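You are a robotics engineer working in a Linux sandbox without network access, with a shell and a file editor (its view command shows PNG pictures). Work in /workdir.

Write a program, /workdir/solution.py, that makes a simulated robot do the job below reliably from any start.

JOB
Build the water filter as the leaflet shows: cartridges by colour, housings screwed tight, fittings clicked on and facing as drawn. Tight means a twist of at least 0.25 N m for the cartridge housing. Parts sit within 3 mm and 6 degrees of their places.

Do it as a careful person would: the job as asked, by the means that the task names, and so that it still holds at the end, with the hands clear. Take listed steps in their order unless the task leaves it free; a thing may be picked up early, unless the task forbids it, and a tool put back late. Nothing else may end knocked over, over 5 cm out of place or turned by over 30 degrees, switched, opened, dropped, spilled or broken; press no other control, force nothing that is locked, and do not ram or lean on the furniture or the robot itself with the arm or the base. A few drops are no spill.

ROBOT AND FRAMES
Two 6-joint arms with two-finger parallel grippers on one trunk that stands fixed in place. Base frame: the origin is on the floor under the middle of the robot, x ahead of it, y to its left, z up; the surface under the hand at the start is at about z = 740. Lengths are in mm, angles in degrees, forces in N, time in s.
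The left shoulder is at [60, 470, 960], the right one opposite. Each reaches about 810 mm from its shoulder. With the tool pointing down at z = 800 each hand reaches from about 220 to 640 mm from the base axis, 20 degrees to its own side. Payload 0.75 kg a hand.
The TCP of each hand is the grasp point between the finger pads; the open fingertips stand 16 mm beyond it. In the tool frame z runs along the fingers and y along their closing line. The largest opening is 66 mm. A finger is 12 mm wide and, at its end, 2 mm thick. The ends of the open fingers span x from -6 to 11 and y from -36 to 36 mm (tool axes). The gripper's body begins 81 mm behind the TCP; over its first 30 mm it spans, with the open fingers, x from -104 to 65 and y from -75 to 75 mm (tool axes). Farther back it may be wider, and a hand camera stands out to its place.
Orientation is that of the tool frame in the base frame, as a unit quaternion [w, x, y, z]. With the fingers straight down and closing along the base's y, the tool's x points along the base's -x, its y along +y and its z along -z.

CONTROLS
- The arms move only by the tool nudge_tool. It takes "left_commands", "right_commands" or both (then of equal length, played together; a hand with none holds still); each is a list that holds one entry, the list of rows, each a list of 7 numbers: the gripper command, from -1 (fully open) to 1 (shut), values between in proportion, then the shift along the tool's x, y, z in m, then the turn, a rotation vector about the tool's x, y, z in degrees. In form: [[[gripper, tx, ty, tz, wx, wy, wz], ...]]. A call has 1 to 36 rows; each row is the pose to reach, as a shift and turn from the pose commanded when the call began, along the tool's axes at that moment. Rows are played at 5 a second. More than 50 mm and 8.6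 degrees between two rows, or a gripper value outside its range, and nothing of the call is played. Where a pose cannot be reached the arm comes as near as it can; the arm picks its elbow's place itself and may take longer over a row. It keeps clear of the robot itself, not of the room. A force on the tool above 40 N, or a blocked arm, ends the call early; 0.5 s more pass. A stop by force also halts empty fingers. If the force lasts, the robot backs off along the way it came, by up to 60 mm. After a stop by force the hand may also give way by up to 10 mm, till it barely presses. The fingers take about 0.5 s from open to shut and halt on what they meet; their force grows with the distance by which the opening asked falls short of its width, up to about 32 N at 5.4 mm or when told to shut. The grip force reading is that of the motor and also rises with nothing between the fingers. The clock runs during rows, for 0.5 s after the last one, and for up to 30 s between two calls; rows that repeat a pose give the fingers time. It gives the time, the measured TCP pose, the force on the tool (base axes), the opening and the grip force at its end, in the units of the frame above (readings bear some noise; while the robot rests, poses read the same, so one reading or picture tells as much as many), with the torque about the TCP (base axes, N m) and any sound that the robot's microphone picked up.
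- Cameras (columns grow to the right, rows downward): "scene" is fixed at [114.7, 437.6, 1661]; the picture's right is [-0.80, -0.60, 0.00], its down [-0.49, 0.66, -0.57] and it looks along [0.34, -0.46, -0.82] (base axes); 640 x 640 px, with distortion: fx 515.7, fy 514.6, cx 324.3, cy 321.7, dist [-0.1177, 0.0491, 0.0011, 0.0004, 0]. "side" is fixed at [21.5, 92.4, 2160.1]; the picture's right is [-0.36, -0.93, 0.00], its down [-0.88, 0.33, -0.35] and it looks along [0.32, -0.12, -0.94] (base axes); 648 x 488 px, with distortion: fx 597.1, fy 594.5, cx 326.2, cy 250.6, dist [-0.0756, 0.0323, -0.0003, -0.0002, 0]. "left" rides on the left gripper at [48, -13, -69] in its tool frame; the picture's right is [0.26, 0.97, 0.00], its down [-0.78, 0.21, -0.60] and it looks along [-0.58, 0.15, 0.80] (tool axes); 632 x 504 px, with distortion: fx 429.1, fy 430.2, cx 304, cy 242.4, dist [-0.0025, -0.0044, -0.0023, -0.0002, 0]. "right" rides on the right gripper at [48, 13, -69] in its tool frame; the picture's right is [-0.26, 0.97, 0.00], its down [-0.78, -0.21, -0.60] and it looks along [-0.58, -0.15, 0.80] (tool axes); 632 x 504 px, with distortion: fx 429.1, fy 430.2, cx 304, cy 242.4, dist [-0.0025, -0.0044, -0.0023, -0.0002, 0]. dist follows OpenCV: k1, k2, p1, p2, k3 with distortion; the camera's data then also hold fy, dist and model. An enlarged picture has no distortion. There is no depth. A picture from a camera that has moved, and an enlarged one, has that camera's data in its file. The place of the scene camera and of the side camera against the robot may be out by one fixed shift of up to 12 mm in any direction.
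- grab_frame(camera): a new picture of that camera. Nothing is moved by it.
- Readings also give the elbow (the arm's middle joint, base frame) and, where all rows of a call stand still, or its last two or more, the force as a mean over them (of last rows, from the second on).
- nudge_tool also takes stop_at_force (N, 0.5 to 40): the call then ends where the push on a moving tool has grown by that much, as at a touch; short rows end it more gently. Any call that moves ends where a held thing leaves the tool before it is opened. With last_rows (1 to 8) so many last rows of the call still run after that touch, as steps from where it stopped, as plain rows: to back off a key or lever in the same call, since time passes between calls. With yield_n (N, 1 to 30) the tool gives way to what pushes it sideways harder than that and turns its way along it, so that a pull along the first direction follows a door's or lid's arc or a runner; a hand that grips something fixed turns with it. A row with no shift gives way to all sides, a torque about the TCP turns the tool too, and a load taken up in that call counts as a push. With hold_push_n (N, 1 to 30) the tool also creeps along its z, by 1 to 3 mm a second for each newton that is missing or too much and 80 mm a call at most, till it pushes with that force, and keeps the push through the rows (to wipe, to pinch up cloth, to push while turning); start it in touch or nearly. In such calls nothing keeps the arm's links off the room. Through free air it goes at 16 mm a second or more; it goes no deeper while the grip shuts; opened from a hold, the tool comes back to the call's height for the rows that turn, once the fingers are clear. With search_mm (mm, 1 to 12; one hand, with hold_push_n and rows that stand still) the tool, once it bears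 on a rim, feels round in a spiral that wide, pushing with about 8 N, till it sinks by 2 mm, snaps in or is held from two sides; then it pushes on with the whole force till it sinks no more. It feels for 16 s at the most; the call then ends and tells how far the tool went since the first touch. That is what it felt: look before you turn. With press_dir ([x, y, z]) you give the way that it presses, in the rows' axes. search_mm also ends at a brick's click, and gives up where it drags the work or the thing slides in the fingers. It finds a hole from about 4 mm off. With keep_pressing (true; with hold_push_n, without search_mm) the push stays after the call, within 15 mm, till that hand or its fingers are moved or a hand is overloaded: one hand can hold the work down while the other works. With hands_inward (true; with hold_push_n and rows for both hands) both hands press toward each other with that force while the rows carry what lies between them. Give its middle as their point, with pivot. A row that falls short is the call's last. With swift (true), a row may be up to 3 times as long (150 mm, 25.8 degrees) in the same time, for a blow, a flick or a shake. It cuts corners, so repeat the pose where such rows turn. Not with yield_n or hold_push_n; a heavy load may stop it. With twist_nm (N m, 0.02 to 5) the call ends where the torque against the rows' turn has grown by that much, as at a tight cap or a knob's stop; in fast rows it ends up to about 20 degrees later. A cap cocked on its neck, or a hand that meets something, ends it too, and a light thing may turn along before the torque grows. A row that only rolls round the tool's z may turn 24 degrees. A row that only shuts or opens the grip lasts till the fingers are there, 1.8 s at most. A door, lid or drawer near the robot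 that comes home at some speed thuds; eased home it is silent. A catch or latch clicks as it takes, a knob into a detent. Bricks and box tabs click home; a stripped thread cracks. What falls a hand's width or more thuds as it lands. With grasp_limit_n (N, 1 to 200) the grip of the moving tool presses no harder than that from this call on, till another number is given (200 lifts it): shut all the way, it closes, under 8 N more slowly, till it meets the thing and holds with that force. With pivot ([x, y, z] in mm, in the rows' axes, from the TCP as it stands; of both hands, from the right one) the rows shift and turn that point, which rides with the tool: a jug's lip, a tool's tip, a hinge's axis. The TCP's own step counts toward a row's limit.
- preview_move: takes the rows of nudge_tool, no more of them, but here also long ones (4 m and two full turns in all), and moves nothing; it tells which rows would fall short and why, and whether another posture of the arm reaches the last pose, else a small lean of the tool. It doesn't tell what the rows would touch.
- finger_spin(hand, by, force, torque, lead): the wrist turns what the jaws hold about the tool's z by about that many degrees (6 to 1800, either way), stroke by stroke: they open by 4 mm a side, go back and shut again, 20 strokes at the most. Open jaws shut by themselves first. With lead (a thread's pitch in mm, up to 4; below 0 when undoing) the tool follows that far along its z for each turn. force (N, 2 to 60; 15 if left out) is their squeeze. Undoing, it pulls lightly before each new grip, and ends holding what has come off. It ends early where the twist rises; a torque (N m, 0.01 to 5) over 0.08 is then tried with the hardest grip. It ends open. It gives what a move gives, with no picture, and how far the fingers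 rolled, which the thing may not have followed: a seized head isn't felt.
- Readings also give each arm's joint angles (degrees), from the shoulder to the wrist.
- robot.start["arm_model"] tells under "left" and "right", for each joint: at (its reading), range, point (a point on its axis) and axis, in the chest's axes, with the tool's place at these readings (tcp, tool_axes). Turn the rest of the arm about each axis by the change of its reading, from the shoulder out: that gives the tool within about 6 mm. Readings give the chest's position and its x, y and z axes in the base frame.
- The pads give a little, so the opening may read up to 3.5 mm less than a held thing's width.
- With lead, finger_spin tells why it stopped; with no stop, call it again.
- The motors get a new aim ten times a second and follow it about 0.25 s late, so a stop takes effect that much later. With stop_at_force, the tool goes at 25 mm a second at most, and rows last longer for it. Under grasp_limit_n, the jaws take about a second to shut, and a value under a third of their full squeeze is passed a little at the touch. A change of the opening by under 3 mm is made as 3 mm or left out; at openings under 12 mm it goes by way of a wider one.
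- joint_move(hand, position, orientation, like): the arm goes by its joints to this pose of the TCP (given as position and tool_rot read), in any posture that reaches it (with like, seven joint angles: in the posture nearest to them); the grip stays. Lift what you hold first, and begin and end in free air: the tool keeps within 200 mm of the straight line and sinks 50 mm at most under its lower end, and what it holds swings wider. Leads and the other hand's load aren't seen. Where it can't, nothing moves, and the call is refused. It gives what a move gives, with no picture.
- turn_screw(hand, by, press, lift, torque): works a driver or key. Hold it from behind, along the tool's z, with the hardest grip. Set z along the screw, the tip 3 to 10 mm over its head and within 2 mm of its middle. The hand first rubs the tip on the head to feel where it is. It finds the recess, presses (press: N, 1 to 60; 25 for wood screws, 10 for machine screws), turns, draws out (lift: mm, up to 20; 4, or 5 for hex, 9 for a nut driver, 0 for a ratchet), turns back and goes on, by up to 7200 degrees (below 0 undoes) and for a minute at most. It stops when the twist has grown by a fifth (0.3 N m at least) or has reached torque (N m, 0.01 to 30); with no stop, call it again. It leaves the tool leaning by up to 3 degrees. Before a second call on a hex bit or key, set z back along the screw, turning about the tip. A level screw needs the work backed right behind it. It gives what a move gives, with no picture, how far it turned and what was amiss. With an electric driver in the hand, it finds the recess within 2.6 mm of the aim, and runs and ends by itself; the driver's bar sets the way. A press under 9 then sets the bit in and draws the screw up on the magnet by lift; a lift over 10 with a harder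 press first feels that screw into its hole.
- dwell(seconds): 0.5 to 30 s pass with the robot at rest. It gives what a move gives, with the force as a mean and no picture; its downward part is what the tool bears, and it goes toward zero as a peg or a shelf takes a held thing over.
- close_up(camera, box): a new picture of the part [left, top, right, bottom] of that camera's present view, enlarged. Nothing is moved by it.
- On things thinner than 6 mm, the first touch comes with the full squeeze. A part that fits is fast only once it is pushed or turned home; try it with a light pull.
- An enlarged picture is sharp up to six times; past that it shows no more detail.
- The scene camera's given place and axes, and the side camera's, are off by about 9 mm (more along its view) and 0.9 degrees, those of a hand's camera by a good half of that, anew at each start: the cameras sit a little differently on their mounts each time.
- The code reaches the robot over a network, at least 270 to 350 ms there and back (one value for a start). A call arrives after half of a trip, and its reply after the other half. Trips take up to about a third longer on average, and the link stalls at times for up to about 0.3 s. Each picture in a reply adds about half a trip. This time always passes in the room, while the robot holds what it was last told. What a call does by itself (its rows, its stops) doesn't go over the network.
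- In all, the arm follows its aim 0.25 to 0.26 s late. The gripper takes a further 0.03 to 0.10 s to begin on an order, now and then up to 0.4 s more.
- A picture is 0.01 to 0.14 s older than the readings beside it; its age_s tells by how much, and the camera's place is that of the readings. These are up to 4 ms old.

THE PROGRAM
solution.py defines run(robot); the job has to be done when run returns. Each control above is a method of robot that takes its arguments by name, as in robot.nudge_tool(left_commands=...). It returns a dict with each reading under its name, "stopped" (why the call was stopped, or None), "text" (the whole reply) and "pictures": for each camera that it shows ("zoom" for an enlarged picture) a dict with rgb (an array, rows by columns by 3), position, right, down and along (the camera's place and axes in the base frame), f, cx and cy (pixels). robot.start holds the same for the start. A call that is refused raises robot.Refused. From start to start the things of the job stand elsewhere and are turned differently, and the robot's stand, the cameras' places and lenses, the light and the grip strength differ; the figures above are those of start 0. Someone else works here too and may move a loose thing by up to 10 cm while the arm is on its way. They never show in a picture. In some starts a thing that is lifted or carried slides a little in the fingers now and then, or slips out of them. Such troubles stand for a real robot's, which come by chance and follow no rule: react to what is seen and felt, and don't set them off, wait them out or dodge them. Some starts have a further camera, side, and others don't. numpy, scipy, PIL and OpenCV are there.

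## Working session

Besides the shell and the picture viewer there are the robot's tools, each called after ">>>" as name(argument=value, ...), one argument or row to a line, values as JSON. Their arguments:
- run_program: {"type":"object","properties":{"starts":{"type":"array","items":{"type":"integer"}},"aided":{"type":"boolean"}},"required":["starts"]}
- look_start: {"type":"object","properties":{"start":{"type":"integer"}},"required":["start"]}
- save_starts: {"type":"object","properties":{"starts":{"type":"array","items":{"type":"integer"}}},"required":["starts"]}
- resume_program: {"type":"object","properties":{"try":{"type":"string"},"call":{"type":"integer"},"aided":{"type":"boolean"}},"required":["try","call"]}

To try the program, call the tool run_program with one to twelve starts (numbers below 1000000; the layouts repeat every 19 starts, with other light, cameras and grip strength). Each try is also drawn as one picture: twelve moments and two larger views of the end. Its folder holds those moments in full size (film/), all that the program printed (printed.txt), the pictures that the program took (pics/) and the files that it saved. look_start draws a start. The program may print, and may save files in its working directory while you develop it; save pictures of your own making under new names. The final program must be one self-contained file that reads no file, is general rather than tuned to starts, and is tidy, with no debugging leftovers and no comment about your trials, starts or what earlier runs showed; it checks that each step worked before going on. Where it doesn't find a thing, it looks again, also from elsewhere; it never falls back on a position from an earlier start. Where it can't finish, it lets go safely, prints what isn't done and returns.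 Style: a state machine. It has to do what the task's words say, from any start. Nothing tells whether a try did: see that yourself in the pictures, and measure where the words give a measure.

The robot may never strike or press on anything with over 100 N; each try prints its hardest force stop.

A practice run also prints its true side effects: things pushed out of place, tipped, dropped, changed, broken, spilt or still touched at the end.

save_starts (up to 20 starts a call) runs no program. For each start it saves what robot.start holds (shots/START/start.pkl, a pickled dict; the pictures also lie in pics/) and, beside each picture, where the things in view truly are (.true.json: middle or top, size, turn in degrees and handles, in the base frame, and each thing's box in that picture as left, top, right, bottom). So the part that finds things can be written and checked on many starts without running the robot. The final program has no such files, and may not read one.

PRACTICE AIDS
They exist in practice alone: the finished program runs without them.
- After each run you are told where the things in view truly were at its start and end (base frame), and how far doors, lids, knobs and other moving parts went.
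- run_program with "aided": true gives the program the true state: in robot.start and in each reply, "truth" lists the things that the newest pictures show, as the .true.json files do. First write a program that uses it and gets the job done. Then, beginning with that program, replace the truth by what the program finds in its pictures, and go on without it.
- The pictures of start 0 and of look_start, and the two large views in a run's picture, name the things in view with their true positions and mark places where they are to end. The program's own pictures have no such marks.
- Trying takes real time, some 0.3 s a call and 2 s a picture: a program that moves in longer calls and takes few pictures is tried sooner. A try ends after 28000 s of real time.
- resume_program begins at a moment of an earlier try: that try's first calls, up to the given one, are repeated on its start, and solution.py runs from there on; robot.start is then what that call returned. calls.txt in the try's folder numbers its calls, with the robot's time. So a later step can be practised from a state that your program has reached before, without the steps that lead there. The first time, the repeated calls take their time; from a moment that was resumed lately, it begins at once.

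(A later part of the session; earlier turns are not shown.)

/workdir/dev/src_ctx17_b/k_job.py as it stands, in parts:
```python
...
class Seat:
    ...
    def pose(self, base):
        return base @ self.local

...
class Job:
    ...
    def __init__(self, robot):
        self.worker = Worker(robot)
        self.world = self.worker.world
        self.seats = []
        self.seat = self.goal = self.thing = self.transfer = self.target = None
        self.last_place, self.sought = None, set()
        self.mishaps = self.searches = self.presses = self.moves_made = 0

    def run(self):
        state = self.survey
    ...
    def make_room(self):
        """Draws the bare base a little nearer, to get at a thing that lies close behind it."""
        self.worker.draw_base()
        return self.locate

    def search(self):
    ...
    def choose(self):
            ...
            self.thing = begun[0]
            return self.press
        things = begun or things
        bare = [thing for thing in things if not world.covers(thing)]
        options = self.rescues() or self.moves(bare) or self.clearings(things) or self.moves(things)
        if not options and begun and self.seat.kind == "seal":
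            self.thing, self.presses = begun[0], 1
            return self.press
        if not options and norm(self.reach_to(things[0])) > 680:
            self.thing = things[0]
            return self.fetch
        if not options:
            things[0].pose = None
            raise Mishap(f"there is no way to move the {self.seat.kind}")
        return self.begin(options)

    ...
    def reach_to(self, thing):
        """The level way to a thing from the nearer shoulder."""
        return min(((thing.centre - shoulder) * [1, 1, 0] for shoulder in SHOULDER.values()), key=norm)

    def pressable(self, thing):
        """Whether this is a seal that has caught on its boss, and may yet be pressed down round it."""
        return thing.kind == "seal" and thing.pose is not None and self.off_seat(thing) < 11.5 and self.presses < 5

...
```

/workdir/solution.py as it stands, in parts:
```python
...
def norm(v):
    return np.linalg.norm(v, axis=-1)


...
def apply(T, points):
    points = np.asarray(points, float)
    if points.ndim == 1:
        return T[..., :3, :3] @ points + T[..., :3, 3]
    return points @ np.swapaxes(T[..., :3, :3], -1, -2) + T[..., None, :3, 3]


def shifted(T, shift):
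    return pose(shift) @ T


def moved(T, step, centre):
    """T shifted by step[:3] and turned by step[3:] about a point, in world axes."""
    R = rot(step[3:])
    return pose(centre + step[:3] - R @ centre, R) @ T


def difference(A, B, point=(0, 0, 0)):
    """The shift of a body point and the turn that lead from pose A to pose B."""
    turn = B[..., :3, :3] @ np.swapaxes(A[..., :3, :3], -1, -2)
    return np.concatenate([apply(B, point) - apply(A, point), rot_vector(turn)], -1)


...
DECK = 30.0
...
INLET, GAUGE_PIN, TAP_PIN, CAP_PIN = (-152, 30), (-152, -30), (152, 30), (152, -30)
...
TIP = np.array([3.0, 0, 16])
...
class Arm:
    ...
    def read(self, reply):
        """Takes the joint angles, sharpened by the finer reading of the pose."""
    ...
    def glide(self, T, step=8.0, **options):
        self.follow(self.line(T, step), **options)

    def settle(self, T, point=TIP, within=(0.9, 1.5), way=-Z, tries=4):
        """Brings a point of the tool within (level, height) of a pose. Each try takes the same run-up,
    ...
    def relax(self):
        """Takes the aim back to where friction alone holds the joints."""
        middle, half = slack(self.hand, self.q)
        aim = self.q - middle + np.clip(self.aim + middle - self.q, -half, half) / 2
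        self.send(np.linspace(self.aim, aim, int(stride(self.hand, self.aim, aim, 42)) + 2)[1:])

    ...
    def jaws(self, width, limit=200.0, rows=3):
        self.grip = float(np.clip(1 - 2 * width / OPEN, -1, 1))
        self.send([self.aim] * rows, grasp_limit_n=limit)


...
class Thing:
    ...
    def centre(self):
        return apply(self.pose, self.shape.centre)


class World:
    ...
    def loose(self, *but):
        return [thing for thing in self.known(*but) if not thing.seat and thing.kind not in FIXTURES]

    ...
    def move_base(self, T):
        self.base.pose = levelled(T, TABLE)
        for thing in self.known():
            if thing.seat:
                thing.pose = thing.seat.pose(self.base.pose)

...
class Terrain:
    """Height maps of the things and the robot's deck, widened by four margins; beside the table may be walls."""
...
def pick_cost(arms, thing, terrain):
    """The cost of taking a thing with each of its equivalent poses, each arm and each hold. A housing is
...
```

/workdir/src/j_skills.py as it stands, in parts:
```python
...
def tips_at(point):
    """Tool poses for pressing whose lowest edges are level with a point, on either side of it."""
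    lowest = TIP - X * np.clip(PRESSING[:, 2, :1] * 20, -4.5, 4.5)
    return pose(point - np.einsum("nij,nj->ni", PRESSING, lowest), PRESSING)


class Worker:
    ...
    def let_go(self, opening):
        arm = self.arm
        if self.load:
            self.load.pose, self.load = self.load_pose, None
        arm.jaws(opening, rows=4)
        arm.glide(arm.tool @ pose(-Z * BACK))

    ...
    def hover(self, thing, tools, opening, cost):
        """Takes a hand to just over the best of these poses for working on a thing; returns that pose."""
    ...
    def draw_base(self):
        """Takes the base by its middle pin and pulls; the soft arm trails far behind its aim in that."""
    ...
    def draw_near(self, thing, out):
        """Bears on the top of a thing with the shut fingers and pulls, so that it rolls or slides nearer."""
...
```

```bash
cd /workdir; sed -n 2113,2200p solution.py; sed -n 1405,1455p solution.py; cat dev/t84.py; cat dev/h.py | head -90
```

```text
    def poise_seal(self, local):
        """Holds the seal level over its boss, the inner fingertip just clear of the boss's top."""
        base = self.world.base
        self.bring(self.line_up(base, local), Z * 16)
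        target = self.line_up(base, local)
        lowest = fingers_shape(6).bottom(target @ self.hold)
        self.arm.settle(shifted(target, Z * (TABLE + DECK + 15.6 - lowest)) @ self.hold, inverse(self.hold)[:3, 3],
                        (0.8, 1.8), tries=8)

    def hover(self, thing, tools, opening, cost):
        """Takes a hand to just over the best of these poses for working on a thing; returns that pose."""
        base = self.world.base
        terrain = Terrain(self.world, None if thing is base else thing)
        cost = np.array([cost + tool_cost(arm, tools, opening, 28, terrain) + 0.5 * (arm is not self.arm)
                         for arm in self.arms])
        if cost.min() == np.inf:
            raise Mishap(f"no arm can get at the {thing.kind}")
        hand, index = np.unravel_index(cost.argmin(), cost.shape)
        self.use(self.arms[hand])
        arm, local = self.arm, inverse(base.pose) @ tools[index]
        arm.jaws(opening)
        self.travel(arm.joints(shifted(tools[index], Z * 28)))
        arm.settle(shifted(tools[index], Z * 14), within=(3, 4))
        tool = self.regard_host(arm.look(), base) @ local
        arm.settle(shifted(tool, Z * 4), within=(0.9, 3), tries=6)
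        return tool

    def draw_base(self):
        """Takes the base by its middle pin and pulls; the soft arm trails far behind its aim in that."""
        base = self.world.base
        start = self.hover(base, tips_at(apply(base.pose, Z * (DECK + 18))), 30, 0)
        self.arm.settle(start)
        self.arm.jaws(0, rows=5)
        for lead in range(10, 130, 6):
            if norm(difference(start, self.arm.tool)[:2]) < 38:
                self.arm.glide(shifted(start, -X * lead), free=False)
        self.arm.relax()
        self.world.move_base(shifted(base.pose, difference(start, self.arm.tool, TIP)[:3]))
        self.let_go(30)

    def draw_near(self, thing, out):
        """Bears on the top of a thing with the shut fingers and pulls, so that it rolls or slides nearer."""
        points, middle = apply(thing.pose, thing.shape.cloud), thing.centre + 6 * out
        tops = points[points[:, 2] > points[:, 2].max() - 3]
        tops, thing.pose = tops[::len(tops) // 40 + 1], None
        cost = np.repeat(norm((tops - middle)[:, :2]) / 5, len(PRESSING))
        tool = self.hover(thing, np.concatenate([tips_at(top) for top in tops]), 0, cost)
        for way in (0, 45):
            self.arm.glide(shifted(tool, -Z * 3 - out * way), free=False, push=-Z * 3)
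        self.arm.glide(shifted(self.arm.tool, Z * 40 - out * 20))

    def centre_seal(self, seal, local):
        """Pushes the low side of a seal that is perched on its boss against that, with one of the open fingers."""
        middle = apply(self.world.base.pose, local[:3, 3])
        offset = (seal.pose[:3, 3] - middle) * [1, 1, 0]
        out = unit(offset)
        tool = self.hover(seal, tips_at(middle + offset - 2 * out + Z * 2.5), OPEN, 8 - 8 * (PRESSING[:, :, 1] @ out) ** 2)
        self.arm.settle(tool, within=(1.5, 1.2))
        self.arm.settle(shifted(tool, -offset - 4.5 * out), within=(1.2, 1.5), way=-out, tries=2)
        self.arm.glide(shifted(self.arm.tool, 3 * out), free=False)
        self.arm.glide(self.arm.tool @ pose(-Z * BACK))

    def press_seal(self, seal, local, force):
        """Comes down with a finger on each side of the boss, one over the high side of a seal that has
        wedged on it, and presses the seal onto the deck."""
        R, high = PRESSING, unit(seal.pose[:3, 2] * [-1, -1, 0])
        along = R[:, :, 1] @ high
        middle = apply(self.world.base.pose, local[:3, 3]) + 5 * high - 6.7 * along[:, None] * R[:, :, 1]
        tool = self.hover(seal, pose(middle + Z * 22 - R @ TIP, R), 48, 4 * (1 - along ** 2))
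        self.arm.glide(shifted(tool, -Z * 16), free=False)
        self.arm.glide(shifted(self.arm.tool, -Z * 3), free=False, push=-Z * force)
        self.arm.glide(self.arm.tool @ pose(-Z * BACK))

    def press_top(self, thing, local):
        """Presses on the top of a fitting with the shut fingers, harder and harder, till it clicks."""
        top = apply(self.world.base.pose @ local, Z * (thing.shape.cloud[:, 2].max() + 1))
        tool = self.hover(thing, tips_at(top), 0, 0)
        self.arm.glide(shifted(tool, -Z * 2), free=False)
        for force in PUSHES[thing.kind]:
            if not self.rig.clicked:
                self.arm.glide(shifted(self.arm.tool, -Z * 2), free=False, push=-Z * force)
        self.arm.relax()
        self.arm.glide(shifted(self.arm.tool, Z * 25))

    def best_stroke(self, housing):
        """The arm and the tool poses of a long and easy clockwise stroke on a housing's cap."""
        holds = grasps("housing")[0] @ pose(X * TIP[0])
        holds = holds[(holds[:, 2, 3] > 90) & (holds[:, 2, 2] < -0.6)]

    def missing(self):
        return {thing for thing in self.things if thing.pose is None}

    def others(self, *but):
        return [(thing.shape, thing.pose) for thing in self.known(*but)]

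    def move_base(self, T):
        self.base.pose = levelled(T, TABLE)
        for thing in self.known():
            if thing.seat:
                thing.pose = thing.seat.pose(self.base.pose)

    def overlaps(self, shape, T):
        points = apply(T, shape.marks[::3, :3])
        return any((other.distance(apply(inverse(P), points)) < -1).mean() > 0.12 for other, P in self.others()
                   if norm(apply(P, other.centre) - apply(T, shape.centre)) < other.size + shape.size)

    def covers(self, thing):
        """The loose things that lie on a thing."""
        points = apply(thing.pose, thing.shape.cloud)
        return [other for other in self.loose(thing) if other.centre[2] > thing.centre[2] - 6
                and other.shape.hides(apply(inverse(other.pose), points),
                                      apply(inverse(other.pose), thing.centre + Z * 1e5), 0).any()]

    def locate_base(self, views):
        """Follows the base if it has been pushed."""
        fit = judge(views, "base", self.base.pose, self.others(self.base), 12, range(-4, 5, 2))
        if fit.seen > 0.3:
            base = fit.pose if fit.quality > 0.5 else spot_base(views)
            if base is not None and 1.5 < norm(difference(self.base.pose, base) * [1, 1, 0, 0, 0, 3]) < 200:
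                self.move_base(base)

    def locate_stand(self, views):
        """Follows the faucet's stand likewise; if it is not near its place, it is lost."""
        stand = self.of("stand")[0]
        if stand.pose is not None:
            fit = judge(views, "stand", stand.pose, self.others(stand), 15)
            if fit.seen > 0.7:
                stand.pose = levelled(fit.pose, TABLE) if fit.quality > 0.4 else None

    def review(self, views):
        """Brings all things up to date; one that is not in its place is lost."""
        self.locate_base(views)
        self.locate_stand(views)
        for thing in self.loose():
            fit = judge(views, thing.kind, thing.pose, self.others(thing))
            if fit.seen > 0.7:
                thing.pose = fit.pose if fit.quality > 0.45 else None

    def find(self, views, anywhere=False, least=0.48):
from lk import *
import re,core,time
ns=[int(l.split()[0]) for l in open('/workdir/runs/060_start123/log.txt') if 'TRANSFER plug' in l]
arms,W,seats=ckpt('060_start123',ns[-1]); A=list(arms.values())
P=[t for t in W.of('plug') if not t.seat][0]; print(P.pose[:3,3].round(),W.base.pose[:3,3].round())
ROLLED=(about(2,np.arange(0,360,10))[:,None,None]@about(1,np.arange(120,241,5))[:,None]@about(2,np.array([0,-30,30,-60,60,90]))).reshape(-1,3,3)
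for xy in ((611,7),(611,30),(600,0),(611,-20),(630,20),(590,-40),(590,20)):
    P.pose=pose([*xy,TABLE],P.pose[:3,:3]); ter=Terrain(W,P); top=np.r_[xy,TABLE+19]
    out=[pick_cost(A,P,ter).min().round(1)]
    for R in (PRESSING,ROLLED):
        tools=pose(top-R@TIP+Z*3,R); c=np.array([tool_cost(a,tools,0,28,ter) for a in A]); h,i=np.unravel_index(c.argmin(),c.shape)
        out.append((c.min().round(1),np.isfinite(c).sum(),A[h].hand,tools[i,:3,2].round(2),tools[i,:3,1].round(2)) if c.min()<np.inf else None)
    print(xy,out)
    # base shifts
    res=[]
    for sh in (-X*40,-X*80,-Y*40,Y*40,-Y*80,Y*80):
        keep=[(t,t.pose) for t in W.things if t.seat or t is W.base]
        for t,T in keep: t.pose=shifted(T,sh)
        res.append(pick_cost(A,P,Terrain(W,P)).min().round(1))
        for t,T in keep: t.pose=T
    print('   shifts -x40 -x80 -y40 +y40 -y80 +y80',np.array(res))


# ---- dev harness
import pickle, os, time, json, sys, traceback
np.set_printoptions(precision=1,suppress=True,linewidth=220,legacy='1.25')
CFG=json.load(open('/workdir/dev/cfg.json')); CFG.update(CFG.get(os.getcwd().split('start')[-1],{}))
LOGF=open('log.txt','a'); DEV={'n':0,'t':0,'p':0,'last':None}
def log(*a): print(f"{DEV['n']:4d} {DEV['t']:5.0f}",*a,file=LOGF,flush=True)
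def overlay(v,items,name,others=()):
    im=v.rgb.copy()
    for (sh,T),col in zip(items,((255,0,255),(0,255,255),(255,255,0))):
        for u in Outline(v,sh,T,others).pixels: cv2.circle(im,(int(u[0]*16),int(u[1]*16)),14,col,-1,cv2.LINE_AA,4)
    cv2.imwrite(f"p{DEV['n']:04d}{name}.jpg",im[...,::-1],[cv2.IMWRITE_JPEG_QUALITY,88])
class Counted:
    def __init__(s,robot): s.r=robot; s.start=robot.start; s.Refused=robot.Refused
    def __getattr__(s,k):
        def f(**a):
            r=getattr(s.r,k)(**a); DEV['n']+=1; DEV['t']=r.get('time',DEV['t'])
            if 'truth' in r and r['truth']: DEV['truth']=r['truth']
            if 'left_position' in r:
                DEV['last']=r
                extra=[l[:200] for l in r['text'].split('\n') if (not l.startswith(('left','right','time','chest','truth','stop')) or 'reach' in l) and l.strip()]
                if k=='nudge_tool' and (extra or r['stopped']): log('   !!',r['stopped'] or '',*extra)
            return r
        return f
def snapshot(job):
    w=job.worker; W=job.world
    return dict(n=DEV['n'],t=DEV['t'],arms=[{k:v for k,v in a.__dict__.items() if k!='rig'} for a in w.arms],arm=w.arms.index(w.arm),
        scene=[dict(rgb=v.rgb[:16,:16],f=v.focal[0],fy=v.focal[1],cx=v.middle[0],cy=v.middle[1],dist=v.lens,position=v.eye,right=v.pose[:3,0],down=v.pose[:3,1],along=v.pose[:3,2],size=v.size,wood=v.wood,known=w.scene_known) for v in [w.rig.scene]][0],
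        things=[(t.pose,t.travel,(t.seat.kind,t.seat.local,t.seat.thing is t) if t.seat else None) for t in W.things],inland=W.inland,base0=DEV.get('base0'),kinds=[s.kind for s in job.seats],last=getattr(job,'last_place',None))
def restore(robot,d):
    job=Job.__new__(Job); w=Worker.__new__(Worker); rig=Rig.__new__(Rig); rig.robot=robot; rig.clicked=False; rig.scene=View(d['scene']); rig.scene.size=d['scene']['size']; rig.scene.wood=d['scene'].get('wood',np.float32([.23,-.37,5])); rig.arms={}
    for a in d['arms']:
        arm=rig.arms[a['hand']]=Arm.__new__(Arm); arm.__dict__={'doubt':3.0,'wood':np.float32([.23,-.37,5]),**a,'rig':rig}
    R=Rig; globals()['Rig']=lambda robot: rig
    job.__init__(robot); globals()['Rig']=R
    job.worker.scene_known=d['scene']['known']; job.worker.arm=job.worker.arms[d['arm']]; W=job.world; W.inland=d['inland']; DEV.update(n=d['n'],t=d['t'],base0=d['base0']); job.last_place=d['last']
    job.seats=leaflet(d['base0'])
    for t,(P,tr,k) in zip(W.things,d['things']):
        t.pose,t.travel=P,tr
        if k is not None: t.seat=min((s for s in job.seats if s.kind==k[0]),key=lambda s:norm(s.local[:3,3]-k[1][:3,3])); t.seat.thing=t if len(k)<3 or k[2] else None
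    return job
def patch(cls,name):
    def deco(f):
        old=getattr(cls,name)
        def new(self,*a,**k): return f(old,self,*a,**k)
        new.__name__=name; setattr(cls,name,new)
    return deco
_best=best; _fit=fit_pose; _judge=judge; LAST={}
def fit_pose(*a,**k):
    f=_fit(*a,**k); LAST.setdefault('fits',[]).append(f); return f
def judge(*a,**k):
    f=_judge(*a,**k); LAST.setdefault('judged',[]).append(f); return f
def top(key):
    fs=LAST.pop(key,[]); return (_best(fs),len(fs)) if fs else (Fit(np.eye(4)),0)
FR=[]; LOOKS=[]
@patch(Arm,'send')
def _(old,s,aims,**o):
    a0,q0=s.aim.copy(),s.q.copy(); ok=False
    try: old(s,aims,**o); ok=True
    finally: FR.append((s.hand,DEV['n'],DEV['t'],a0,np.array(aims),q0,s.q.copy(),ok,s.force,s.torque))
@patch(Arm,'look')
def _(old,s,*a):
    LAST.clear(); LAST['view']=v=old(s,*a); w=DEV.get('worker')
    if w and w.world.surveyed: LOOKS.append(dict(n=DEV['n'],hand=s.hand,pose=v.pose,tool=s.tool,width=s.width,jpg=cv2.imencode('.jpg',v.rgb[...,::-1],[cv2.IMWRITE_JPEG_QUALITY,97])[1],wood=v.wood,focal=v.focal,middle=v.middle,lens=v.lens,things=[(t.kind,t.pose) for t in w.world.things],load=(w.load.kind,w.load_pose) if w.load else None))
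    return v
@patch(Rig,'overlook')
def _(old,r,*a):
    LAST.clear(); LAST['view']=v=old(r,*a); w=DEV.get('worker'); s=w.arm
    LOOKS.append(dict(n=DEV['n'],far=True,hand=s.hand,pose=v.pose,tool=s.tool,width=s.width,jpg=cv2.imencode('.jpg',v.rgb[...,::-1],[cv2.IMWRITE_JPEG_QUALITY,97])[1],wood=v.wood,focal=v.focal,middle=v.middle,lens=v.lens,things=[(t.kind,t.pose) for t in w.world.things],load=(w.load.kind,w.load_pose) if w.load else None))
    return v
_cs=calibrate_scene
def calibrate_scene(rig,base,oth):
    T=rig.scene.pose; ok=_cs(rig,base,oth); f=LAST['fits'][-1]; log(f'scene {ok} q{f.quality:.2f} s{f.seen:.2f}',difference(T,rig.scene.pose)); overlay(LAST['view'],[(SHAPES['base'],f.pose)],'scene'); return ok
@patch(Worker,'observe')
def _(old,s,thing,T):
    try: return old(s,thing,T)
    finally:
        fs=LAST.get('judged',[])+LAST.get('fits',[]); f,n=top('judged'); f=([g for g in fs if g.pose is thing.pose]+[f])[0]; log(f'  observe {thing.kind} q{f.quality:.2f} s{f.seen:.2f} n{n}',difference(T,f.pose,thing.shape.centre)); overlay(LAST['view'],[(thing.shape,f.pose)],'obs_'+thing.kind)
@patch(Worker,'observe_on_pin')
def _(old,s,thing,host,local):
    try: return old(s,thing,host,local)
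    finally:
        f,vs,P=LAST.pop('facing',(None,0,0))
        if f:
            log(f'  PIN {thing.kind} q{f.quality:.2f} s{f.seen:.2f}',difference(P,f.pose)); ims=[]
            for v in vs:
                im=v.rgb.copy()
                for u in Outline(v,thing.shape,f.pose,s.world.others(thing)).pixels: cv2.circle(im,(int(u[0]*16),int(u[1]*16)),11,(255,0,255),-1,cv2.LINE_AA,4)
                ims.append(im[:380,110:510])
```

```bash
cd /workdir; ls runs | tail -20; cat runs/064_start142/printed.txt | tail -30; sed -n 1504,1640p solution.py
```

```text
062_start130
062_start131
062_start132
062_start133
063_start134
063_start135
063_start136
063_start137
063_start138
063_start139
063_start140
063_start141
064_start142
064_start143
064_start144
064_start145
064_start146
064_start147
064_start148
064_start149
Setback: the plug is not where it was.
Setback: no arm can get at the plug.
Setback: no arm can get at the plug.
Setback: no arm can get at the plug.
Setback: no arm can get at the plug.
Setback: no arm can get at the plug.
Setback: no arm can get at the plug.
Setback: no arm can get at the plug.
Setback: no arm can get at the plug.
Setback: no arm can get at the plug.
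Not done: step 4: plug, step 5: housing, step 5: housing, step 5: housing, step 6: strainer, step 7: elbow, step 7: gauge, step 8: collar, step 8: collar, step 9: faucet, step 9: cap.
class Terrain:
    """Height maps of the things and the robot's deck, widened by four margins; beside the table may be walls."""

    def __init__(self, world, *but, more=()):
        height = np.full(np.multiply(PLACES.shape[:2], 2), 0 if world.surveyed else 130, np.float32)
        for shape, T in [*world.others(*but), *more]:
            points = apply(T, shape.cloud)
            rows, columns = cells(np.array([points.min(0) - 2, points.max(0) + 4]), 2)
            patch = height[slice(*rows), slice(*columns)]
            if patch.size:
                places = (np.moveaxis(np.indices(patch.shape), 0, -1) + [rows[0], columns[0]]) * CELL / 2 + CORNER
                places = np.c_[places.reshape(-1, 2), np.full(patch.size, TABLE)]
                into = inverse(T)
                top = shape.crossing(apply(into, places), apply(into, places.mean(0) + Z * 1e5), 0) * 1e5
                np.maximum(patch, top.reshape(patch.shape), out=patch, casting="unsafe")
        along = world.inland[60:120].any(0) if world.surveyed else abs(PLACES[0, :, 1]) < 640
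        beside = cv2.dilate(np.uint8(along)[None], np.ones((1, 19)))[0] == 0
        beside[[0, -1]] = True
        height[np.repeat(PLACES[:, 0, 0] < 188, 2)] = 110
        height[:, np.repeat(beside, 2)] = 900
        self.maps = TABLE + np.array([cv2.dilate(height, cv2.getStructuringElement(cv2.MORPH_ELLIPSE, (size, size)))
                                      for size in (3, 5, 11, 21)])
        self.room = cv2.distanceTransform(np.uint8(height == 0), cv2.DIST_L2, 5) * CELL / 2
        self.snags = world.snags

    def gap(self, points, margin):
        """How far points are above the map of a margin."""
        return points[..., 2] - self.maps[(margin, *cells(points, 2))]


# ---------------------------------------------------------------- planning

BACK = 45.0
BULGES = np.array([[-104, 0, -120], [68, 0, -85], [0, 76, -85], [0, -76, -85]])
LENSES = np.array([[48, -13, -69], [48, 13, -69]])


# Where a thing may be gripped: point, closing lines, width, depth on the pads, cost.
SITES = {
    **{name: [((0, 0, 73), [Y], 36, 6, 0), ((0, 0, 46), [Y], 36, 6, 0.6)] for name in STATIONS},
    "housing": [((0, 0, 100), [Y], 55, 6, 0), ((0, 0, 58), [Y], 50.5, 6, 0.3), ((0, 0, 58), [Y], 50.5, 12, 0.9),
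                ((0, 0, 8), [Y], 55.4, 8, 0.7)],
    "seal": [((0, 24.8, 2.3), [Y], 6, 10.5, 0), ((0, 24.8, 2.3), [Y], 6, 13.5, 1.5)],
    "plug": [((0, 0, 15.5), [Y], 22.8, 12.5, 0), ((0, 0, 17), [Y], 22.8, 13, 0.5), ((0, 0, 12.5), [Y], 22.8, 12.5, 1)],
    "strainer": [((0, 0, 18), [Y], 19.6, 12.5, 0), ((0, 0, 19.5), [Y], 19.6, 13, 0.5), ((0, 0, 15.5), [Y], 19.6, 12.5, 1)],
    "cap": [((0, 0, 14), [Y], 29, 9, 0), ((0, 0, 19), [Y], 29, 13, 0.8)],
    "collar": [((0, 0, 5.5), [Y], 35.6, 12.5, 0), ((0, 0, 7), [Y], 35.6, 13, 0.5)],
    "gauge": [((0, 0, 45), [X], 42, 10.5, 0), ((0, 0, 47), [Y], 16.2, 8, 0), ((0, 0, 12), round_z(), 26, 11, 0.6),
              ((0, 0, 45), round_y(-50, -35, -18, 18, 35, 50), 42, 11.5, 0.5)],
    "elbow": [((0, 0, 29), round_z(75, 90, 105), 31, 8, 0), ((-8, 0, 33.8), [X], 47.3, 12.5, 0.8),
              ((0, 0, 13), round_z(), 31, 10, 0.4), ((0, 0, 22), [Z], 44, 10, 0.8)],
    "faucet": [((0, 0, 40), round_z(), 10.8, 11.5, 0), ((0, 0, 52), round_z(), 10.8, 11.5, 0.5),
               ((0, 0, 80), round_z(), 10.8, 12, 0.9), ((0, 0, 17), round_z(), 32, 9, 0),
               ((33, 0, 124.8), [Z], 10.8, 12.5, 3)],
}
STOPOVER_RESTS = {"elbow": [0, 1, 2], "strainer": [0, 1, 2], "faucet": [1, 2], "seal": [0], "collar": [0]}


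@lru_cache(None)
def hand_cloud(hand, opening):
    """Points on a hand, and for each the margin that it has to keep."""
    solids = hand_shape(hand, opening).solids
    points = np.vstack([solid.surface(7.0 if index < 2 else 18.0) for index, solid in enumerate(solids)])
    points = points[(points[:, 2] > -25) | (np.arange(len(points)) % 3 == 0) | (points[:, 2] < -74)]
    points = np.random.default_rng(0).permutation(points).astype(np.float32)
    return points, (points[:, 2] < -25).astype(int)


@lru_cache(None)
def grasps(kind):
    """Tool poses in the frame of a thing that an open hand can enter, with width, opening and cost.
    Those cost more in which the thing blinds the hand's camera."""
    shape, found = SHAPES[kind], []
    for point, lines, width, depth, cost in SITES[kind]:
        opening = min(round(width) + (8 if kind == "seal" else 12), OPEN)
        points = np.vstack([hand_shape(hand, opening).cloud for hand in HANDS])
        points = np.vstack([points[points[:, 2] > -130] - Z * back for back in (0, 12, 25)])
        shut = fingers_shape(round(width) + 4).cloud
        margin = np.where((shut[:, 2] < -12) & (kind == "elbow"), 3.5, 0.5)
        for line, slant, flip in product(lines, range(-180, 180, 5 if kind in ROUND else 10), (0, 180)):
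            R = align(Y, line) @ about(1, 180 + slant) @ about(2, flip)
            T = pose(point - R @ [TIP[0], 0, depth], R)
            if (shape.distance(apply(T, shut)) > margin).all() and shape.distance(apply(T, points)).min() > 2.5:
                found.append((T, width, opening, cost + 2 * (shape.distance(apply(T, LENSES)).min() < 18)))
    return tuple(map(np.array, zip(*found)))


def clearance_cost(hand, tools, opening, terrain):
    """The cost of the hand's nearness to things at these poses; infinite where it would touch."""
    points, margins = hand_cloud(hand, opening)
    cost = np.zeros(len(tools))
    for part in (slice(0, 40), slice(40, None)):
        for index in np.array_split(np.flatnonzero(cost < np.inf), len(tools) // 600 + 1):
            at = apply(tools[index].astype(np.float32), points[part])
            for wider, least, price in ((0, (-2.6, 0), np.inf), (0, (-2.6, 3), 6), (1, (0.5, 7), 1.2), (2, (1.5, 14), 0.4)):
                near = (terrain.gap(at, margins[part] + wider) < np.take(least, margins[part])).any(1)
                cost[index[near]] = np.maximum(cost[index[near]], price)
                index, at = index[~near], at[~near]
    return cost


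def forearm_gap(hand, q, terrain):
    """How far the forearm stays above the things."""
    _, elbow, wrist, _ = chain(hand, q)
    return terrain.gap(np.linspace(wrist, elbow, 10)[1:7], 3).min(0) - 40


def posture_cost(arm, tools):
    """The cost of the arm's posture at these poses; infinite where it has none."""
    q = arm.joints(tools)
    lean = angle(tools[..., :3, 2], -Z)
    gaze = angle(tools[..., :3, :3] @ arm.mount[:3, 2], -Z)
    cost = ((lean / 50) ** 2 + (np.maximum(gaze - 60, 0) / 35) ** 2 + (tools[..., 2, 1] / 0.45) ** 2
            + (np.maximum(62 - q[..., 2], 0) / 20) ** 2
            + (np.maximum(28 - q[..., 4], 0) / 12) ** 2 + (np.maximum(12 - joint_margin(q), 0) / 8) ** 2)
    cramped = norm(apply(tools, BULGES) - SHOULDER[arm.hand]).min(-1) < 115
    return np.where((joint_margin(q) > 1.5) & (lean < 95) & ~cramped, cost, np.inf)


def snag_cost(tools, snags):
    """The cost of poses that are like those at which things have gone wrong more than once."""
    alike = sum(np.exp(-(((tools - T)[:, :3] / [0.6, 0.6, 0.6, 70]) ** 2).sum((1, 2))) for T in snags)
    return 3 * np.maximum(alike - 1, 0)


def tool_cost(arm, tools, opening, lift, terrain):
    """The cost of working at these poses, coming along the tool and leaving upward or the other way round."""
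    cost = posture_cost(arm, tools) + snag_cost(tools, terrain.snags)
    index = np.flatnonzero(cost < np.inf)
    behind = tools[index] @ pose(-Z * BACK)
    reached = np.minimum(joint_margin(arm.joints(behind)), joint_margin(arm.joints(shifted(tools[index], Z * lift))))
    cost[index[(reached < 0.5) | (forearm_gap(arm.hand, arm.joints(tools[index]), terrain) < 0)]] = np.inf
    for back in (0, BACK):
        index = np.flatnonzero(cost < np.inf)
        cost[index] += clearance_cost(arm.hand, tools[index] @ pose(-Z * back), opening, terrain)
    return cost
```

```bash
cd /workdir; sed -n 101,124p solution.py; sed -n 1301,1326p solution.py; sed -n 1721,1729p solution.py; sed -n 1770,1798p solution.py; sed -n 1844,1862p solution.py; sed -n 2028,2046p solution.py; grep -n "INLET\b.*=\|GAUGE_PIN.*=" solution.py | head -3; sed -n 90,260p dev/h.py | grep -n "draw\|CFG" | cut -c1-260
```

```text
def shifted(T, shift):
    return pose(shift) @ T


def moved(T, step, centre):
    """T shifted by step[:3] and turned by step[3:] about a point, in world axes."""
    R = rot(step[3:])
    return pose(centre + step[:3] - R @ centre, R) @ T


def difference(A, B, point=(0, 0, 0)):
    """The shift of a body point and the turn that lead from pose A to pose B."""
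    turn = B[..., :3, :3] @ np.swapaxes(A[..., :3, :3], -1, -2)
    return np.concatenate([apply(B, point) - apply(A, point), rot_vector(turn)], -1)


def align(a, b):
    """The smallest rotation that takes direction a to direction b."""
    axis = np.cross(a, b)
    if norm(axis) < 1e-9:
        axis = np.cross(a, [0.3, 0.5, 0.8])
    return rot(unit(axis) * angle(a, b))


def judge(views, kind, T, others, reach=0.0, turns=(0,)):
    """Fits a resting thing in the views that show it best; its quality is the mean of their own fits.
    One view does not tell the height and the tilt of the faucet's thin tube."""
    shape = SHAPES[kind]
    stiffness = STANDING if (len(views) == 1 if kind == "faucet" else abs(T[2, 2]) > 0.99) else LYING
    centre = apply(T, shape.centre)
    views = [view for view in views if view.inside(view.pixels(centre), -shape.size * view.scale(centre) / 2)]
    outlines = [Outline(view, shape, T, others) for view in views]
    worth = [len(o) ** 2 / o.whole * np.sqrt(o.view.scale(centre)) for o in outlines]
    views = [views[i] for i in np.argsort(worth)[::-1][:4] if worth[i] > 0.3 * max(worth)]
    if views and reach:
        T = search(views, shape, T, reach, (0,) if kind in ROUND and abs(T[2, 2]) > 0.99 else turns, others, 1)[0][1]
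    fit = fit_pose(views, shape, T, stiffness, others, reach=6, rounds=5)
    if fit.quality > 0.15:
        fit = fit_pose(views, shape, fit.pose, stiffness, others, anchor=T, rounds=4)
        fits = [fit_pose([view], shape, fit.pose, np.full(6, 0.3), others, reach=3, rounds=3) for view in views]
        fit.seen = sum(own.seen for own in fits)
        fit.quality = sum(own.quality * own.seen for own in fits) / (fit.seen + 0.1)
    return fit


def credit(kind, fit):
    """The quality of a fit, but less for a round thing that would not come to rest like that by itself."""
    tilts = angle(np.array([fit.pose, *RESTS[kind]])[:, :3, 2], Z)
    return fit.quality - 0.01 * min(*abs(tilts[1:] - tilts[0]), 15) * (kind in ROUND)

def pick_cost(arms, thing, terrain):
    """The cost of taking a thing with each of its equivalent poses, each arm and each hold. A housing is
    heavy enough to swing down in fingers that hold it by one end."""
    holds, _, openings, _ = grasps(thing.kind)
    source = Places([equivalents(thing.kind, thing.pose)], thing.travel)
    lever = norm(apply(thing.pose @ holds, TIP / 2)[:, :2] - thing.centre[:2]) * (thing.kind == "housing")
    return np.stack([source.costs(arm, holds, openings, terrain)[0] for arm in arms], 1) + (lever / 27) ** 2


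FIXED = np.array([0.4, 0.4, 1, 8, 8, 4])
PECKS = np.vstack([np.zeros((4, 3)), round_z(0, 120, 240, 60, 180, 300) * 1.5])
PRESSING = (about(2, np.arange(0, 360, 15))[:, None] @ about(1, np.arange(120, 241, 10))).reshape(-1, 3, 3)
SQUEEZE = {"seal": 10.0}
PUSHES = {"plug": (5,), "faucet": (12, 17, 21) + (24,) * 9, **dict.fromkeys(("gauge", "elbow", "cap"), (12, 17, 21, 25))}
TIGHT = 0.38


def ascent(hand, q, level):
    """Joint readings on the way straight up to a level, the wrist kept as it is."""
    path = [q]
    while (rise := level - forward(hand, path[-1])[2, 3]) > 3 and len(path) < 20:
        J = jacobian(hand, path[-1])[:3, :3]
        step = np.linalg.solve(J.T @ J + 0.01 * np.eye(3), J[2] * min(rise, 25))
        path.append(np.r_[np.clip(path[-1][:3] + step, *JOINT_RANGE[:3].T), q[3:]])
    return path


def rarity(slide):
    """How much better a fit has to be before such a slide in the fingers is believed; most go downward."""
    return 0.08 + 0.013 * norm(slide * [1, 1, 1 if slide[2] > 0 else 0.4, 1, 1, 1])


def tips_at(point):
    """Tool poses for pressing whose lowest edges are level with a point, on either side of it."""
    lowest = TIP - X * np.clip(PRESSING[:, 2, :1] * 20, -4.5, 4.5)
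    return pose(point - np.einsum("nij,nj->ni", PRESSING, lowest), PRESSING)


    def look_round(self, point, count):
        """Pictures of a place from as different sides as the arm can get to."""
        arm, terrain = self.arm, Terrain(self.world)
        q = viewpoints(arm, point, [250, 320], [10, 25, 40, 52])
        tools = arm.tool_at(q)
        q = q[(tools[:, 2, 3] > TABLE + 165) & (tools[:, 0, 3] < 600) & (q[:, 2] < 138) & (q[:, 4] > 20)
              & (abs(q[:, 3]) < 100) & (abs(q[:, 5]) < 130)]
        gap = terrain.gap(apply(arm.tool_at(q), hand_shape(arm.hand, OPEN).cloud[::5]), 3).min(1, initial=99)
        q = q[(gap > 25) & (forearm_gap(arm.hand, q, terrain) > 25)]
        chosen, tour = [], [arm.q]
        for _ in range(min(count, len(q))):
            apart = np.min([norm((q - other) * [2, 2, 1.5, 1, 1, 0.6]) for other in chosen or tour], 0)
            chosen.append(q[apart.argmax() if chosen else apart.argmin()])
        while chosen:
            tour.append(chosen.pop(np.argmin([abs(other - tour[-1]).max() for other in chosen])))
        return self.look_from(tour[1:])

    # Looking closely

    def let_go(self, opening):
        arm = self.arm
        if self.load:
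            self.load.pose, self.load = self.load_pose, None
        arm.jaws(opening, rows=4)
        arm.glide(arm.tool @ pose(-Z * BACK))

    def back_off(self):
        """Lets go of whatever is between the fingers; a load that hangs in the air is lowered first."""
        arm = self.arm
        if self.load:
            drop = Terrain(self.world).gap(apply(self.load_pose, self.load.shape.cloud), 0).min()
            arm.glide(shifted(arm.tool, -Z * max(drop - 3, 0)), free=False)
        if self.load or arm.tool[2, 3] < TABLE + 160:
            lost = self.load
            self.let_go(min(arm.width + 12, OPEN))
            if lost:
                lost.pose = None

439:INLET, GAUGE_PIN, TAP_PIN, CAP_PIN = (-152, 30), (-152, -30), (152, 30), (152, -30)
12:@patch(Worker,'draw_base')
54:    if CFG.get('probe'):
89:RNG=np.random.default_rng(int(os.getcwd().split('start')[-1].split('_')[0])+CFG.get('seed',0)); HAD=set()
94:    if CFG.get('trouble') and key not in HAD and kind in CFG.get('troubled',[kind]) and (job.transfer.places is job.goal or RNG.random()<0.5):
95:        HAD.add(key); way=CFG['trouble']
117:    log('found',[(t.kind,None if t.pose is None else t.centre.round().tolist()) for t in s.world.things]); [log(a.hand,a.errors) for a in s.worker.arms]; return s.make_room if CFG.get('draw') else r
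135:    if CFG.get('resume'):
136:        job=restore(robot,pickle.load(open(CFG['resume'],'rb'))); job.survey=job.choose
142:                if CFG.get('kinds'):
143:                    job.seats.sort(key=lambda s:s.kind not in CFG['kinds'])
147:                    if all(s.thing for s in job.seats if s.kind in CFG['kinds']): return None
149:                if sum(bool(s.thing) for s in job.seats)>=CFG.get('seats',99) or DEV.get('mis',0)>=CFG.get('mishaps',99): return None
159:    if CFG.get('resume'): job.survey=job.choose
163:        if CFG.get('audit',1): audit(job)
```

```bash
cd /workdir; sed -n 99,106p dev/h.py; sed -n 220,262p dev/h.py | cut -c1-330; cat dev/lk.py; python - <<'E'
import re
p='/workdir/src/j_skills.py'; s=open(p).read()
old=s[s.index('    def draw_base(self):'):s.index('    def draw_near(self, thing, out):')]
new='''    def draw_base(self, pins, opening):
        """Takes the base by one of these pins and pulls. The soft arm trails far behind its aim in that,
        and the base swings round after the pin."""
        base = self.world.base
        start = self.hover(base, np.concatenate([tips_at(pin) for pin in apply(base.pose, pins)]), opening, 0)
        self.arm.settle(start)
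        self.arm.jaws(0, rows=5)
        for lead in range(10, 130, 6):
            if norm(difference(start, self.arm.tool)[:2]) < 38:
                self.arm.glide(shifted(start, -X * lead), free=False)
        self.arm.relax()
        pin, way = apply(start, TIP), difference(start, self.arm.tool, TIP)[:3]
        lever = (base.pose[:3, 3] - pin) * [1, 1, 0]
        swing = np.degrees(np.cross(way, lever)[2] / (lever @ lever + 140 ** 2))
        self.world.move_base(moved(base.pose, np.r_[way, Z * swing], pin))
        self.let_go(opening)

'''
s=s.replace(old,new); open(p,'w').write(s)
p='/workdir/src/k_job.py'; s=open(p).read()
s=s.replace('''        self.worker.draw_base()
        return self.locate
''','''        self.worker.draw_base([Z * (DECK + 18)], 30)
        return self.locate

    def open_up(self):
        """Draws the farther end of the base nearer, to get at a thing that has come to lie behind what is built."""
        base = self.world.base
        ends = [[(*place, DECK + 4) for place in end] for end in ((INLET, GAUGE_PIN), (TAP_PIN, CAP_PIN))]
        self.pulls += 1
        self.worker.draw_base(max(ends, key=lambda pins: apply(base.pose, pins)[:, 0].sum()), 48)
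        self.last_place, self.searches = base.centre, 0
        return self.search
''')
s=s.replace('self.mishaps = self.searches = self.presses = self.moves_made = 0\n\n    def run','self.mishaps = self.searches = self.presses = self.moves_made = self.pulls = 0\n\n    def run')
s=s.replace('''        if not options and norm(self.reach_to(things[0])) > 680:
''','''        if not options and self.mishaps > 1 and self.pulls < 8 and self.shut_off(things[0]):
            return self.open_up
        if not options and norm(self.reach_to(things[0])) > 680:
''')
s=s.replace('''    def pressable(self, thing):
''','''    def shut_off(self, thing):
        """Whether a thing behind the base can't be gripped unless that stands nearer."""
        world, base, costs = self.world, self.world.base.pose, []
        for shift in (110, 0):
            world.move_base(shifted(base, -X * shift))
            costs.append(pick_cost(self.worker.arms, thing, Terrain(world, *world.loose())).min())
        return thing.centre[0] > base[0, 3] and costs[0] < costs[1] == np.inf

    def pressable(self, thing):
''')
open(p,'w').write(s)
E
diff -r src dev/src_ctx17_b | head -80; grep -n "def loose" -A3 solution.py
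```

```text
def _(old,s,seal,local):
    M=(s.world.base.pose@local)[:3,3]; out=unit((seal.pose[:3,3]-M)*[1,1,0]); old(s,seal,local); T=s.arm.tool_at(FR[-3][6]); log(f'  centred {s.arm.hand} lean {angle(T[:3,2],-Z):.0f} line {angle(T[:3,1],out):.0f} finger r {33+(apply(T,TIP)-M)@out:.1f}',apply(T,TIP)-M,FR[-3][8])
@patch(Worker,'draw_base')
def _(old,s):
    B=s.world.base.pose; k=len(FR)
    try: old(s)
    finally:
        log('DRAWN',s.arm.hand,difference(B,s.world.base.pose))
            ims.append(im[:340,130:500])
    if ims: cv2.imwrite('audit.jpg',np.vstack([np.hstack(ims[k:k+4]) for k in range(0,len(ims)-3,4)])[...,::-1]); w.travel(PARK)
def run(robot):
    robot=Counted(robot); log(os.getcwd())
    if CFG.get('resume'):
        job=restore(robot,pickle.load(open(CFG['resume'],'rb'))); job.survey=job.choose
    else: job=Job(robot)
    DEV['worker']=job.worker; DEV['job']=job
    for name in [n for n in 'survey search choose pick carry set_down mount tighten check recover finish press release locate push accept confirm make_room fetch'.split() if hasattr(job,n)]:
        def wrapped(f=getattr(job,name),name=name):
            if name=='choose':
                if CFG.get('kinds'):
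                    job.seats.sort(key=lambda s:s.kind not in CFG['kinds'])
                    if job.mishaps>=5 and job.waiting:
                        s=job.waiting[0]; th=[t for t in job.world.of(s.kind) if not t.seat]; t=([t for t in th if t.pose is None]+[job.thing]*(job.thing in th)+th)[0]
                        log('GIVEUP',s.kind); print('GIVEUP',s.kind); job.seat,job.thing=s,t; job.accept()
                    if all(s.thing for s in job.seats if s.kind in CFG['kinds']): return None
                pickle.dump(snapshot(job),open(f"c{DEV['n']:04d}.pkl",'wb'))
                if sum(bool(s.thing) for s in job.seats)>=CFG.get('seats',99) or DEV.get('mis',0)>=CFG.get('mishaps',99): return None
            t0=time.process_time()
            if name=='tighten': log('TIGHTEN')
            if name in ("search","recover","press","push","fetch"): log(name.upper())
            try: return f()
            except (ValueError,LookupError): log('MISHAP',traceback.format_exc()); DEV['mis']=DEV.get('mis',0)+1; raise
            except Mishap as m: log('MISHAP',name,m); DEV['mis']=DEV.get('mis',0)+1; raise
            finally:
                if time.process_time()-t0>5: log('  cpu',name,round(time.process_time()-t0))
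        setattr(job,name,wrapped)
    if CFG.get('resume'): job.survey=job.choose
    try: job.run()
    except Exception: log(traceback.format_exc()); print(traceback.format_exc()[-300:])
    try:
        if CFG.get('audit',1): audit(job)
    except Exception: log(traceback.format_exc())
    pickle.dump(FR,open('fr.pkl','wb')); pickle.dump(LOOKS,open('looks.pkl','wb'))
    log('END seated',sum(bool(s.thing) for s in job.seats),'mishaps',DEV.get('mis',0)); print('seated',sum(bool(s.thing) for s in job.seats),'of',len(job.seats),'calls',DEV['n'])
from core import *
def looks(run):
    out={}
    for L in pickle.load(open(glob.glob(f'/workdir/runs/{run}*/looks.pkl')[0],'rb')):
        T=L['pose']; v=View(dict(rgb=cv2.imdecode(L['jpg'],1)[...,::-1],f=L['focal'][0],fy=L['focal'][1],cx=L['middle'][0],cy=L['middle'][1],dist=L['lens'],position=T[:3,3],right=T[:3,0],down=T[:3,1],along=T[:3,2]),L.get('wood'))
        v.screens=[(hand_shape(L['hand'],round(L['width'])) if L.get('far') else fingers_shape(round(L['width'])),L['tool'])]; v.L=L; out[L['n']]=v
    return out
def ckpt(run,n):
    d=pickle.load(open(glob.glob(f'/workdir/runs/{run}*/c{n:04d}.pkl')[0],'rb')); arms={}
    for a in d['arms']:
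        arm=arms[a['hand']]=Arm.__new__(Arm); arm.__dict__=dict(a)
    W=World(); W.inland=d['inland']; seats=leaflet(d['base0'])
    for t,(P,tr,k) in zip(W.things,d['things']):
        t.pose,t.travel=P,tr
        if k is not None: t.seat=min((s for s in seats if s.kind==k[0]),key=lambda s:norm(s.local[:3,3]-k[1][:3,3])); t.seat.thing=t
    return arms,W,seats
def touching(run,c,n):
    arms,W,_=ckpt(run,c)
    for h,k,t,a0,aims,q0,q,ok,F,M in pickle.load(open(glob.glob(f'/workdir/runs/{run}*/fr.pkl')[0],'rb')):
        if k==n:
            T=arms[h].tool_at(q); P=np.vstack([s.surface(4.) for s in hand_shape(h,60).solids]); Q=apply(T,P); print('tcp',T[:3,3],'z',T[:3,2],'x',T[:3,0])
            print('table',(Q[:,2].min()-TABLE).round(1),P[Q[:,2].argmin()])
            for th in W.known():
                d=th.shape.distance(apply(inverse(th.pose),Q))
                if d.min()<25: print(th.kind,d.min().round(1),'tool pt',P[d.argmin()].round(),'world',Q[d.argmin()].round())
            return T,W
def finds(run,n=None):
    f=sorted(glob.glob(f'/workdir/runs/{run}*/find*.pkl'))[0] if n is None else glob.glob(f'/workdir/runs/{run}*/find{n:04d}.pkl')[0]
    d=pickle.load(open(f,'rb')); views=[]
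    for L in d['views']:
        L.setdefault('wood',wood_tint(cv2.imread(f"{os.path.dirname(f)}/pics/000_{L['hand']}.png")[...,::-1]))
        T=L['pose']; v=View(dict(rgb=cv2.imdecode(L['jpg'],1)[...,::-1],f=L['focal'][0],fy=L['focal'][1],cx=L['middle'][0],cy=L['middle'][1],dist=L['lens'],position=T[:3,3],right=T[:3,0],down=T[:3,1],along=T[:3,2]),L.get('wood'))
        v.screens=[(fingers_shape(w),P) for w,P in L['screens']]; views.append(v)
    W=World(); W.inland=d['inland']
    for t,(k,P) in zip(W.things,d['things']): t.pose=P
    return views,W,d['args']
def unpack(L):
    T=L['pose']; v=View(dict(rgb=cv2.imdecode(L['jpg'],1)[...,::-1],f=L['focal'][0],fy=L['focal'][1],cx=L['middle'][0],cy=L['middle'][1],dist=L['lens'],position=T[:3,3],right=T[:3,0],down=T[:3,1],along=T[:3,2]),L.get('wood'))
    v.screens=[(fingers_shape(w),P) for w,P in L['screens']]; return v
diff -r src/a_geometry.py dev/src_ctx17_b/a_geometry.py
10c10
< and by way of search, fetch, set_down, push, press, confirm, locate and recover where that is needed.
---
> and by way of search, set_down, push, press, confirm, locate and recover where that is needed.
diff -r src/j_skills.py dev/src_ctx17_b/j_skills.py
383,385c383,384
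<     def draw_base(self, pins, opening):
<         """Takes the base by one of these pins and pulls. The soft arm trails far behind its aim in that,
<         and the base swings round after the pin."""
---
>     def draw_base(self):
>         """Takes the base by its middle pin and pulls; the soft arm trails far behind its aim in that."""
387c386
<         start = self.hover(base, np.concatenate([tips_at(pin) for pin in apply(base.pose, pins)]), opening, 0)
---
>         start = self.hover(base, tips_at(apply(base.pose, Z * (DECK + 18))), 30, 0)
394,398c393,394
<         pin, way = apply(start, TIP), difference(start, self.arm.tool, TIP)[:3]
<         lever = (base.pose[:3, 3] - pin) * [1, 1, 0]
<         swing = np.degrees(np.cross(way, lever)[2] / (lever @ lever + 140 ** 2))
<         self.world.move_base(moved(base.pose, np.r_[way, Z * swing], pin))
<         self.let_go(opening)
---
>         self.world.move_base(shifted(base.pose, difference(start, self.arm.tool, TIP)[:3]))
>         self.let_go(30)
diff -r src/k_job.py dev/src_ctx17_b/k_job.py
50c50
<         self.mishaps = self.searches = self.presses = self.moves_made = self.pulls = 0
---
>         self.mishaps = self.searches = self.presses = self.moves_made = 0
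99c99
<         self.worker.draw_base([Z * (DECK + 18)], 30)
---
>         self.worker.draw_base()
102,110d101
<     def open_up(self):
<         """Draws the farther end of the base nearer, to get at a thing that has come to lie behind what is built."""
<         base = self.world.base
<         ends = [[(*place, DECK + 4) for place in end] for end in ((INLET, GAUGE_PIN), (TAP_PIN, CAP_PIN))]
<         self.pulls += 1
<         self.worker.draw_base(max(ends, key=lambda pins: apply(base.pose, pins)[:, 0].sum()), 48)
<         self.last_place, self.searches = base.centre, 0
<         return self.search
< 
183,184d173
<         if not options and self.mishaps > 1 and self.pulls < 8 and self.shut_off(things[0]):
<             return self.open_up
199,206d187
< 
<     def shut_off(self, thing):
<         """Whether a thing behind the base can't be gripped unless that stands nearer."""
<         world, base, costs = self.world, self.world.base.pose, []
<         for shift in (110, 0):
<             world.move_base(shifted(base, -X * shift))
<             costs.append(pick_cost(self.worker.arms, thing, Terrain(world, *world.loose())).min())
<         return thing.centre[0] > base[0, 3] and costs[0] < costs[1] == np.inf
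1403:    def loose(self, *but):
1404-        return [thing for thing in self.known(*but) if not thing.seat and thing.kind not in FIXTURES]
1405-
1406-    def missing(self):
```

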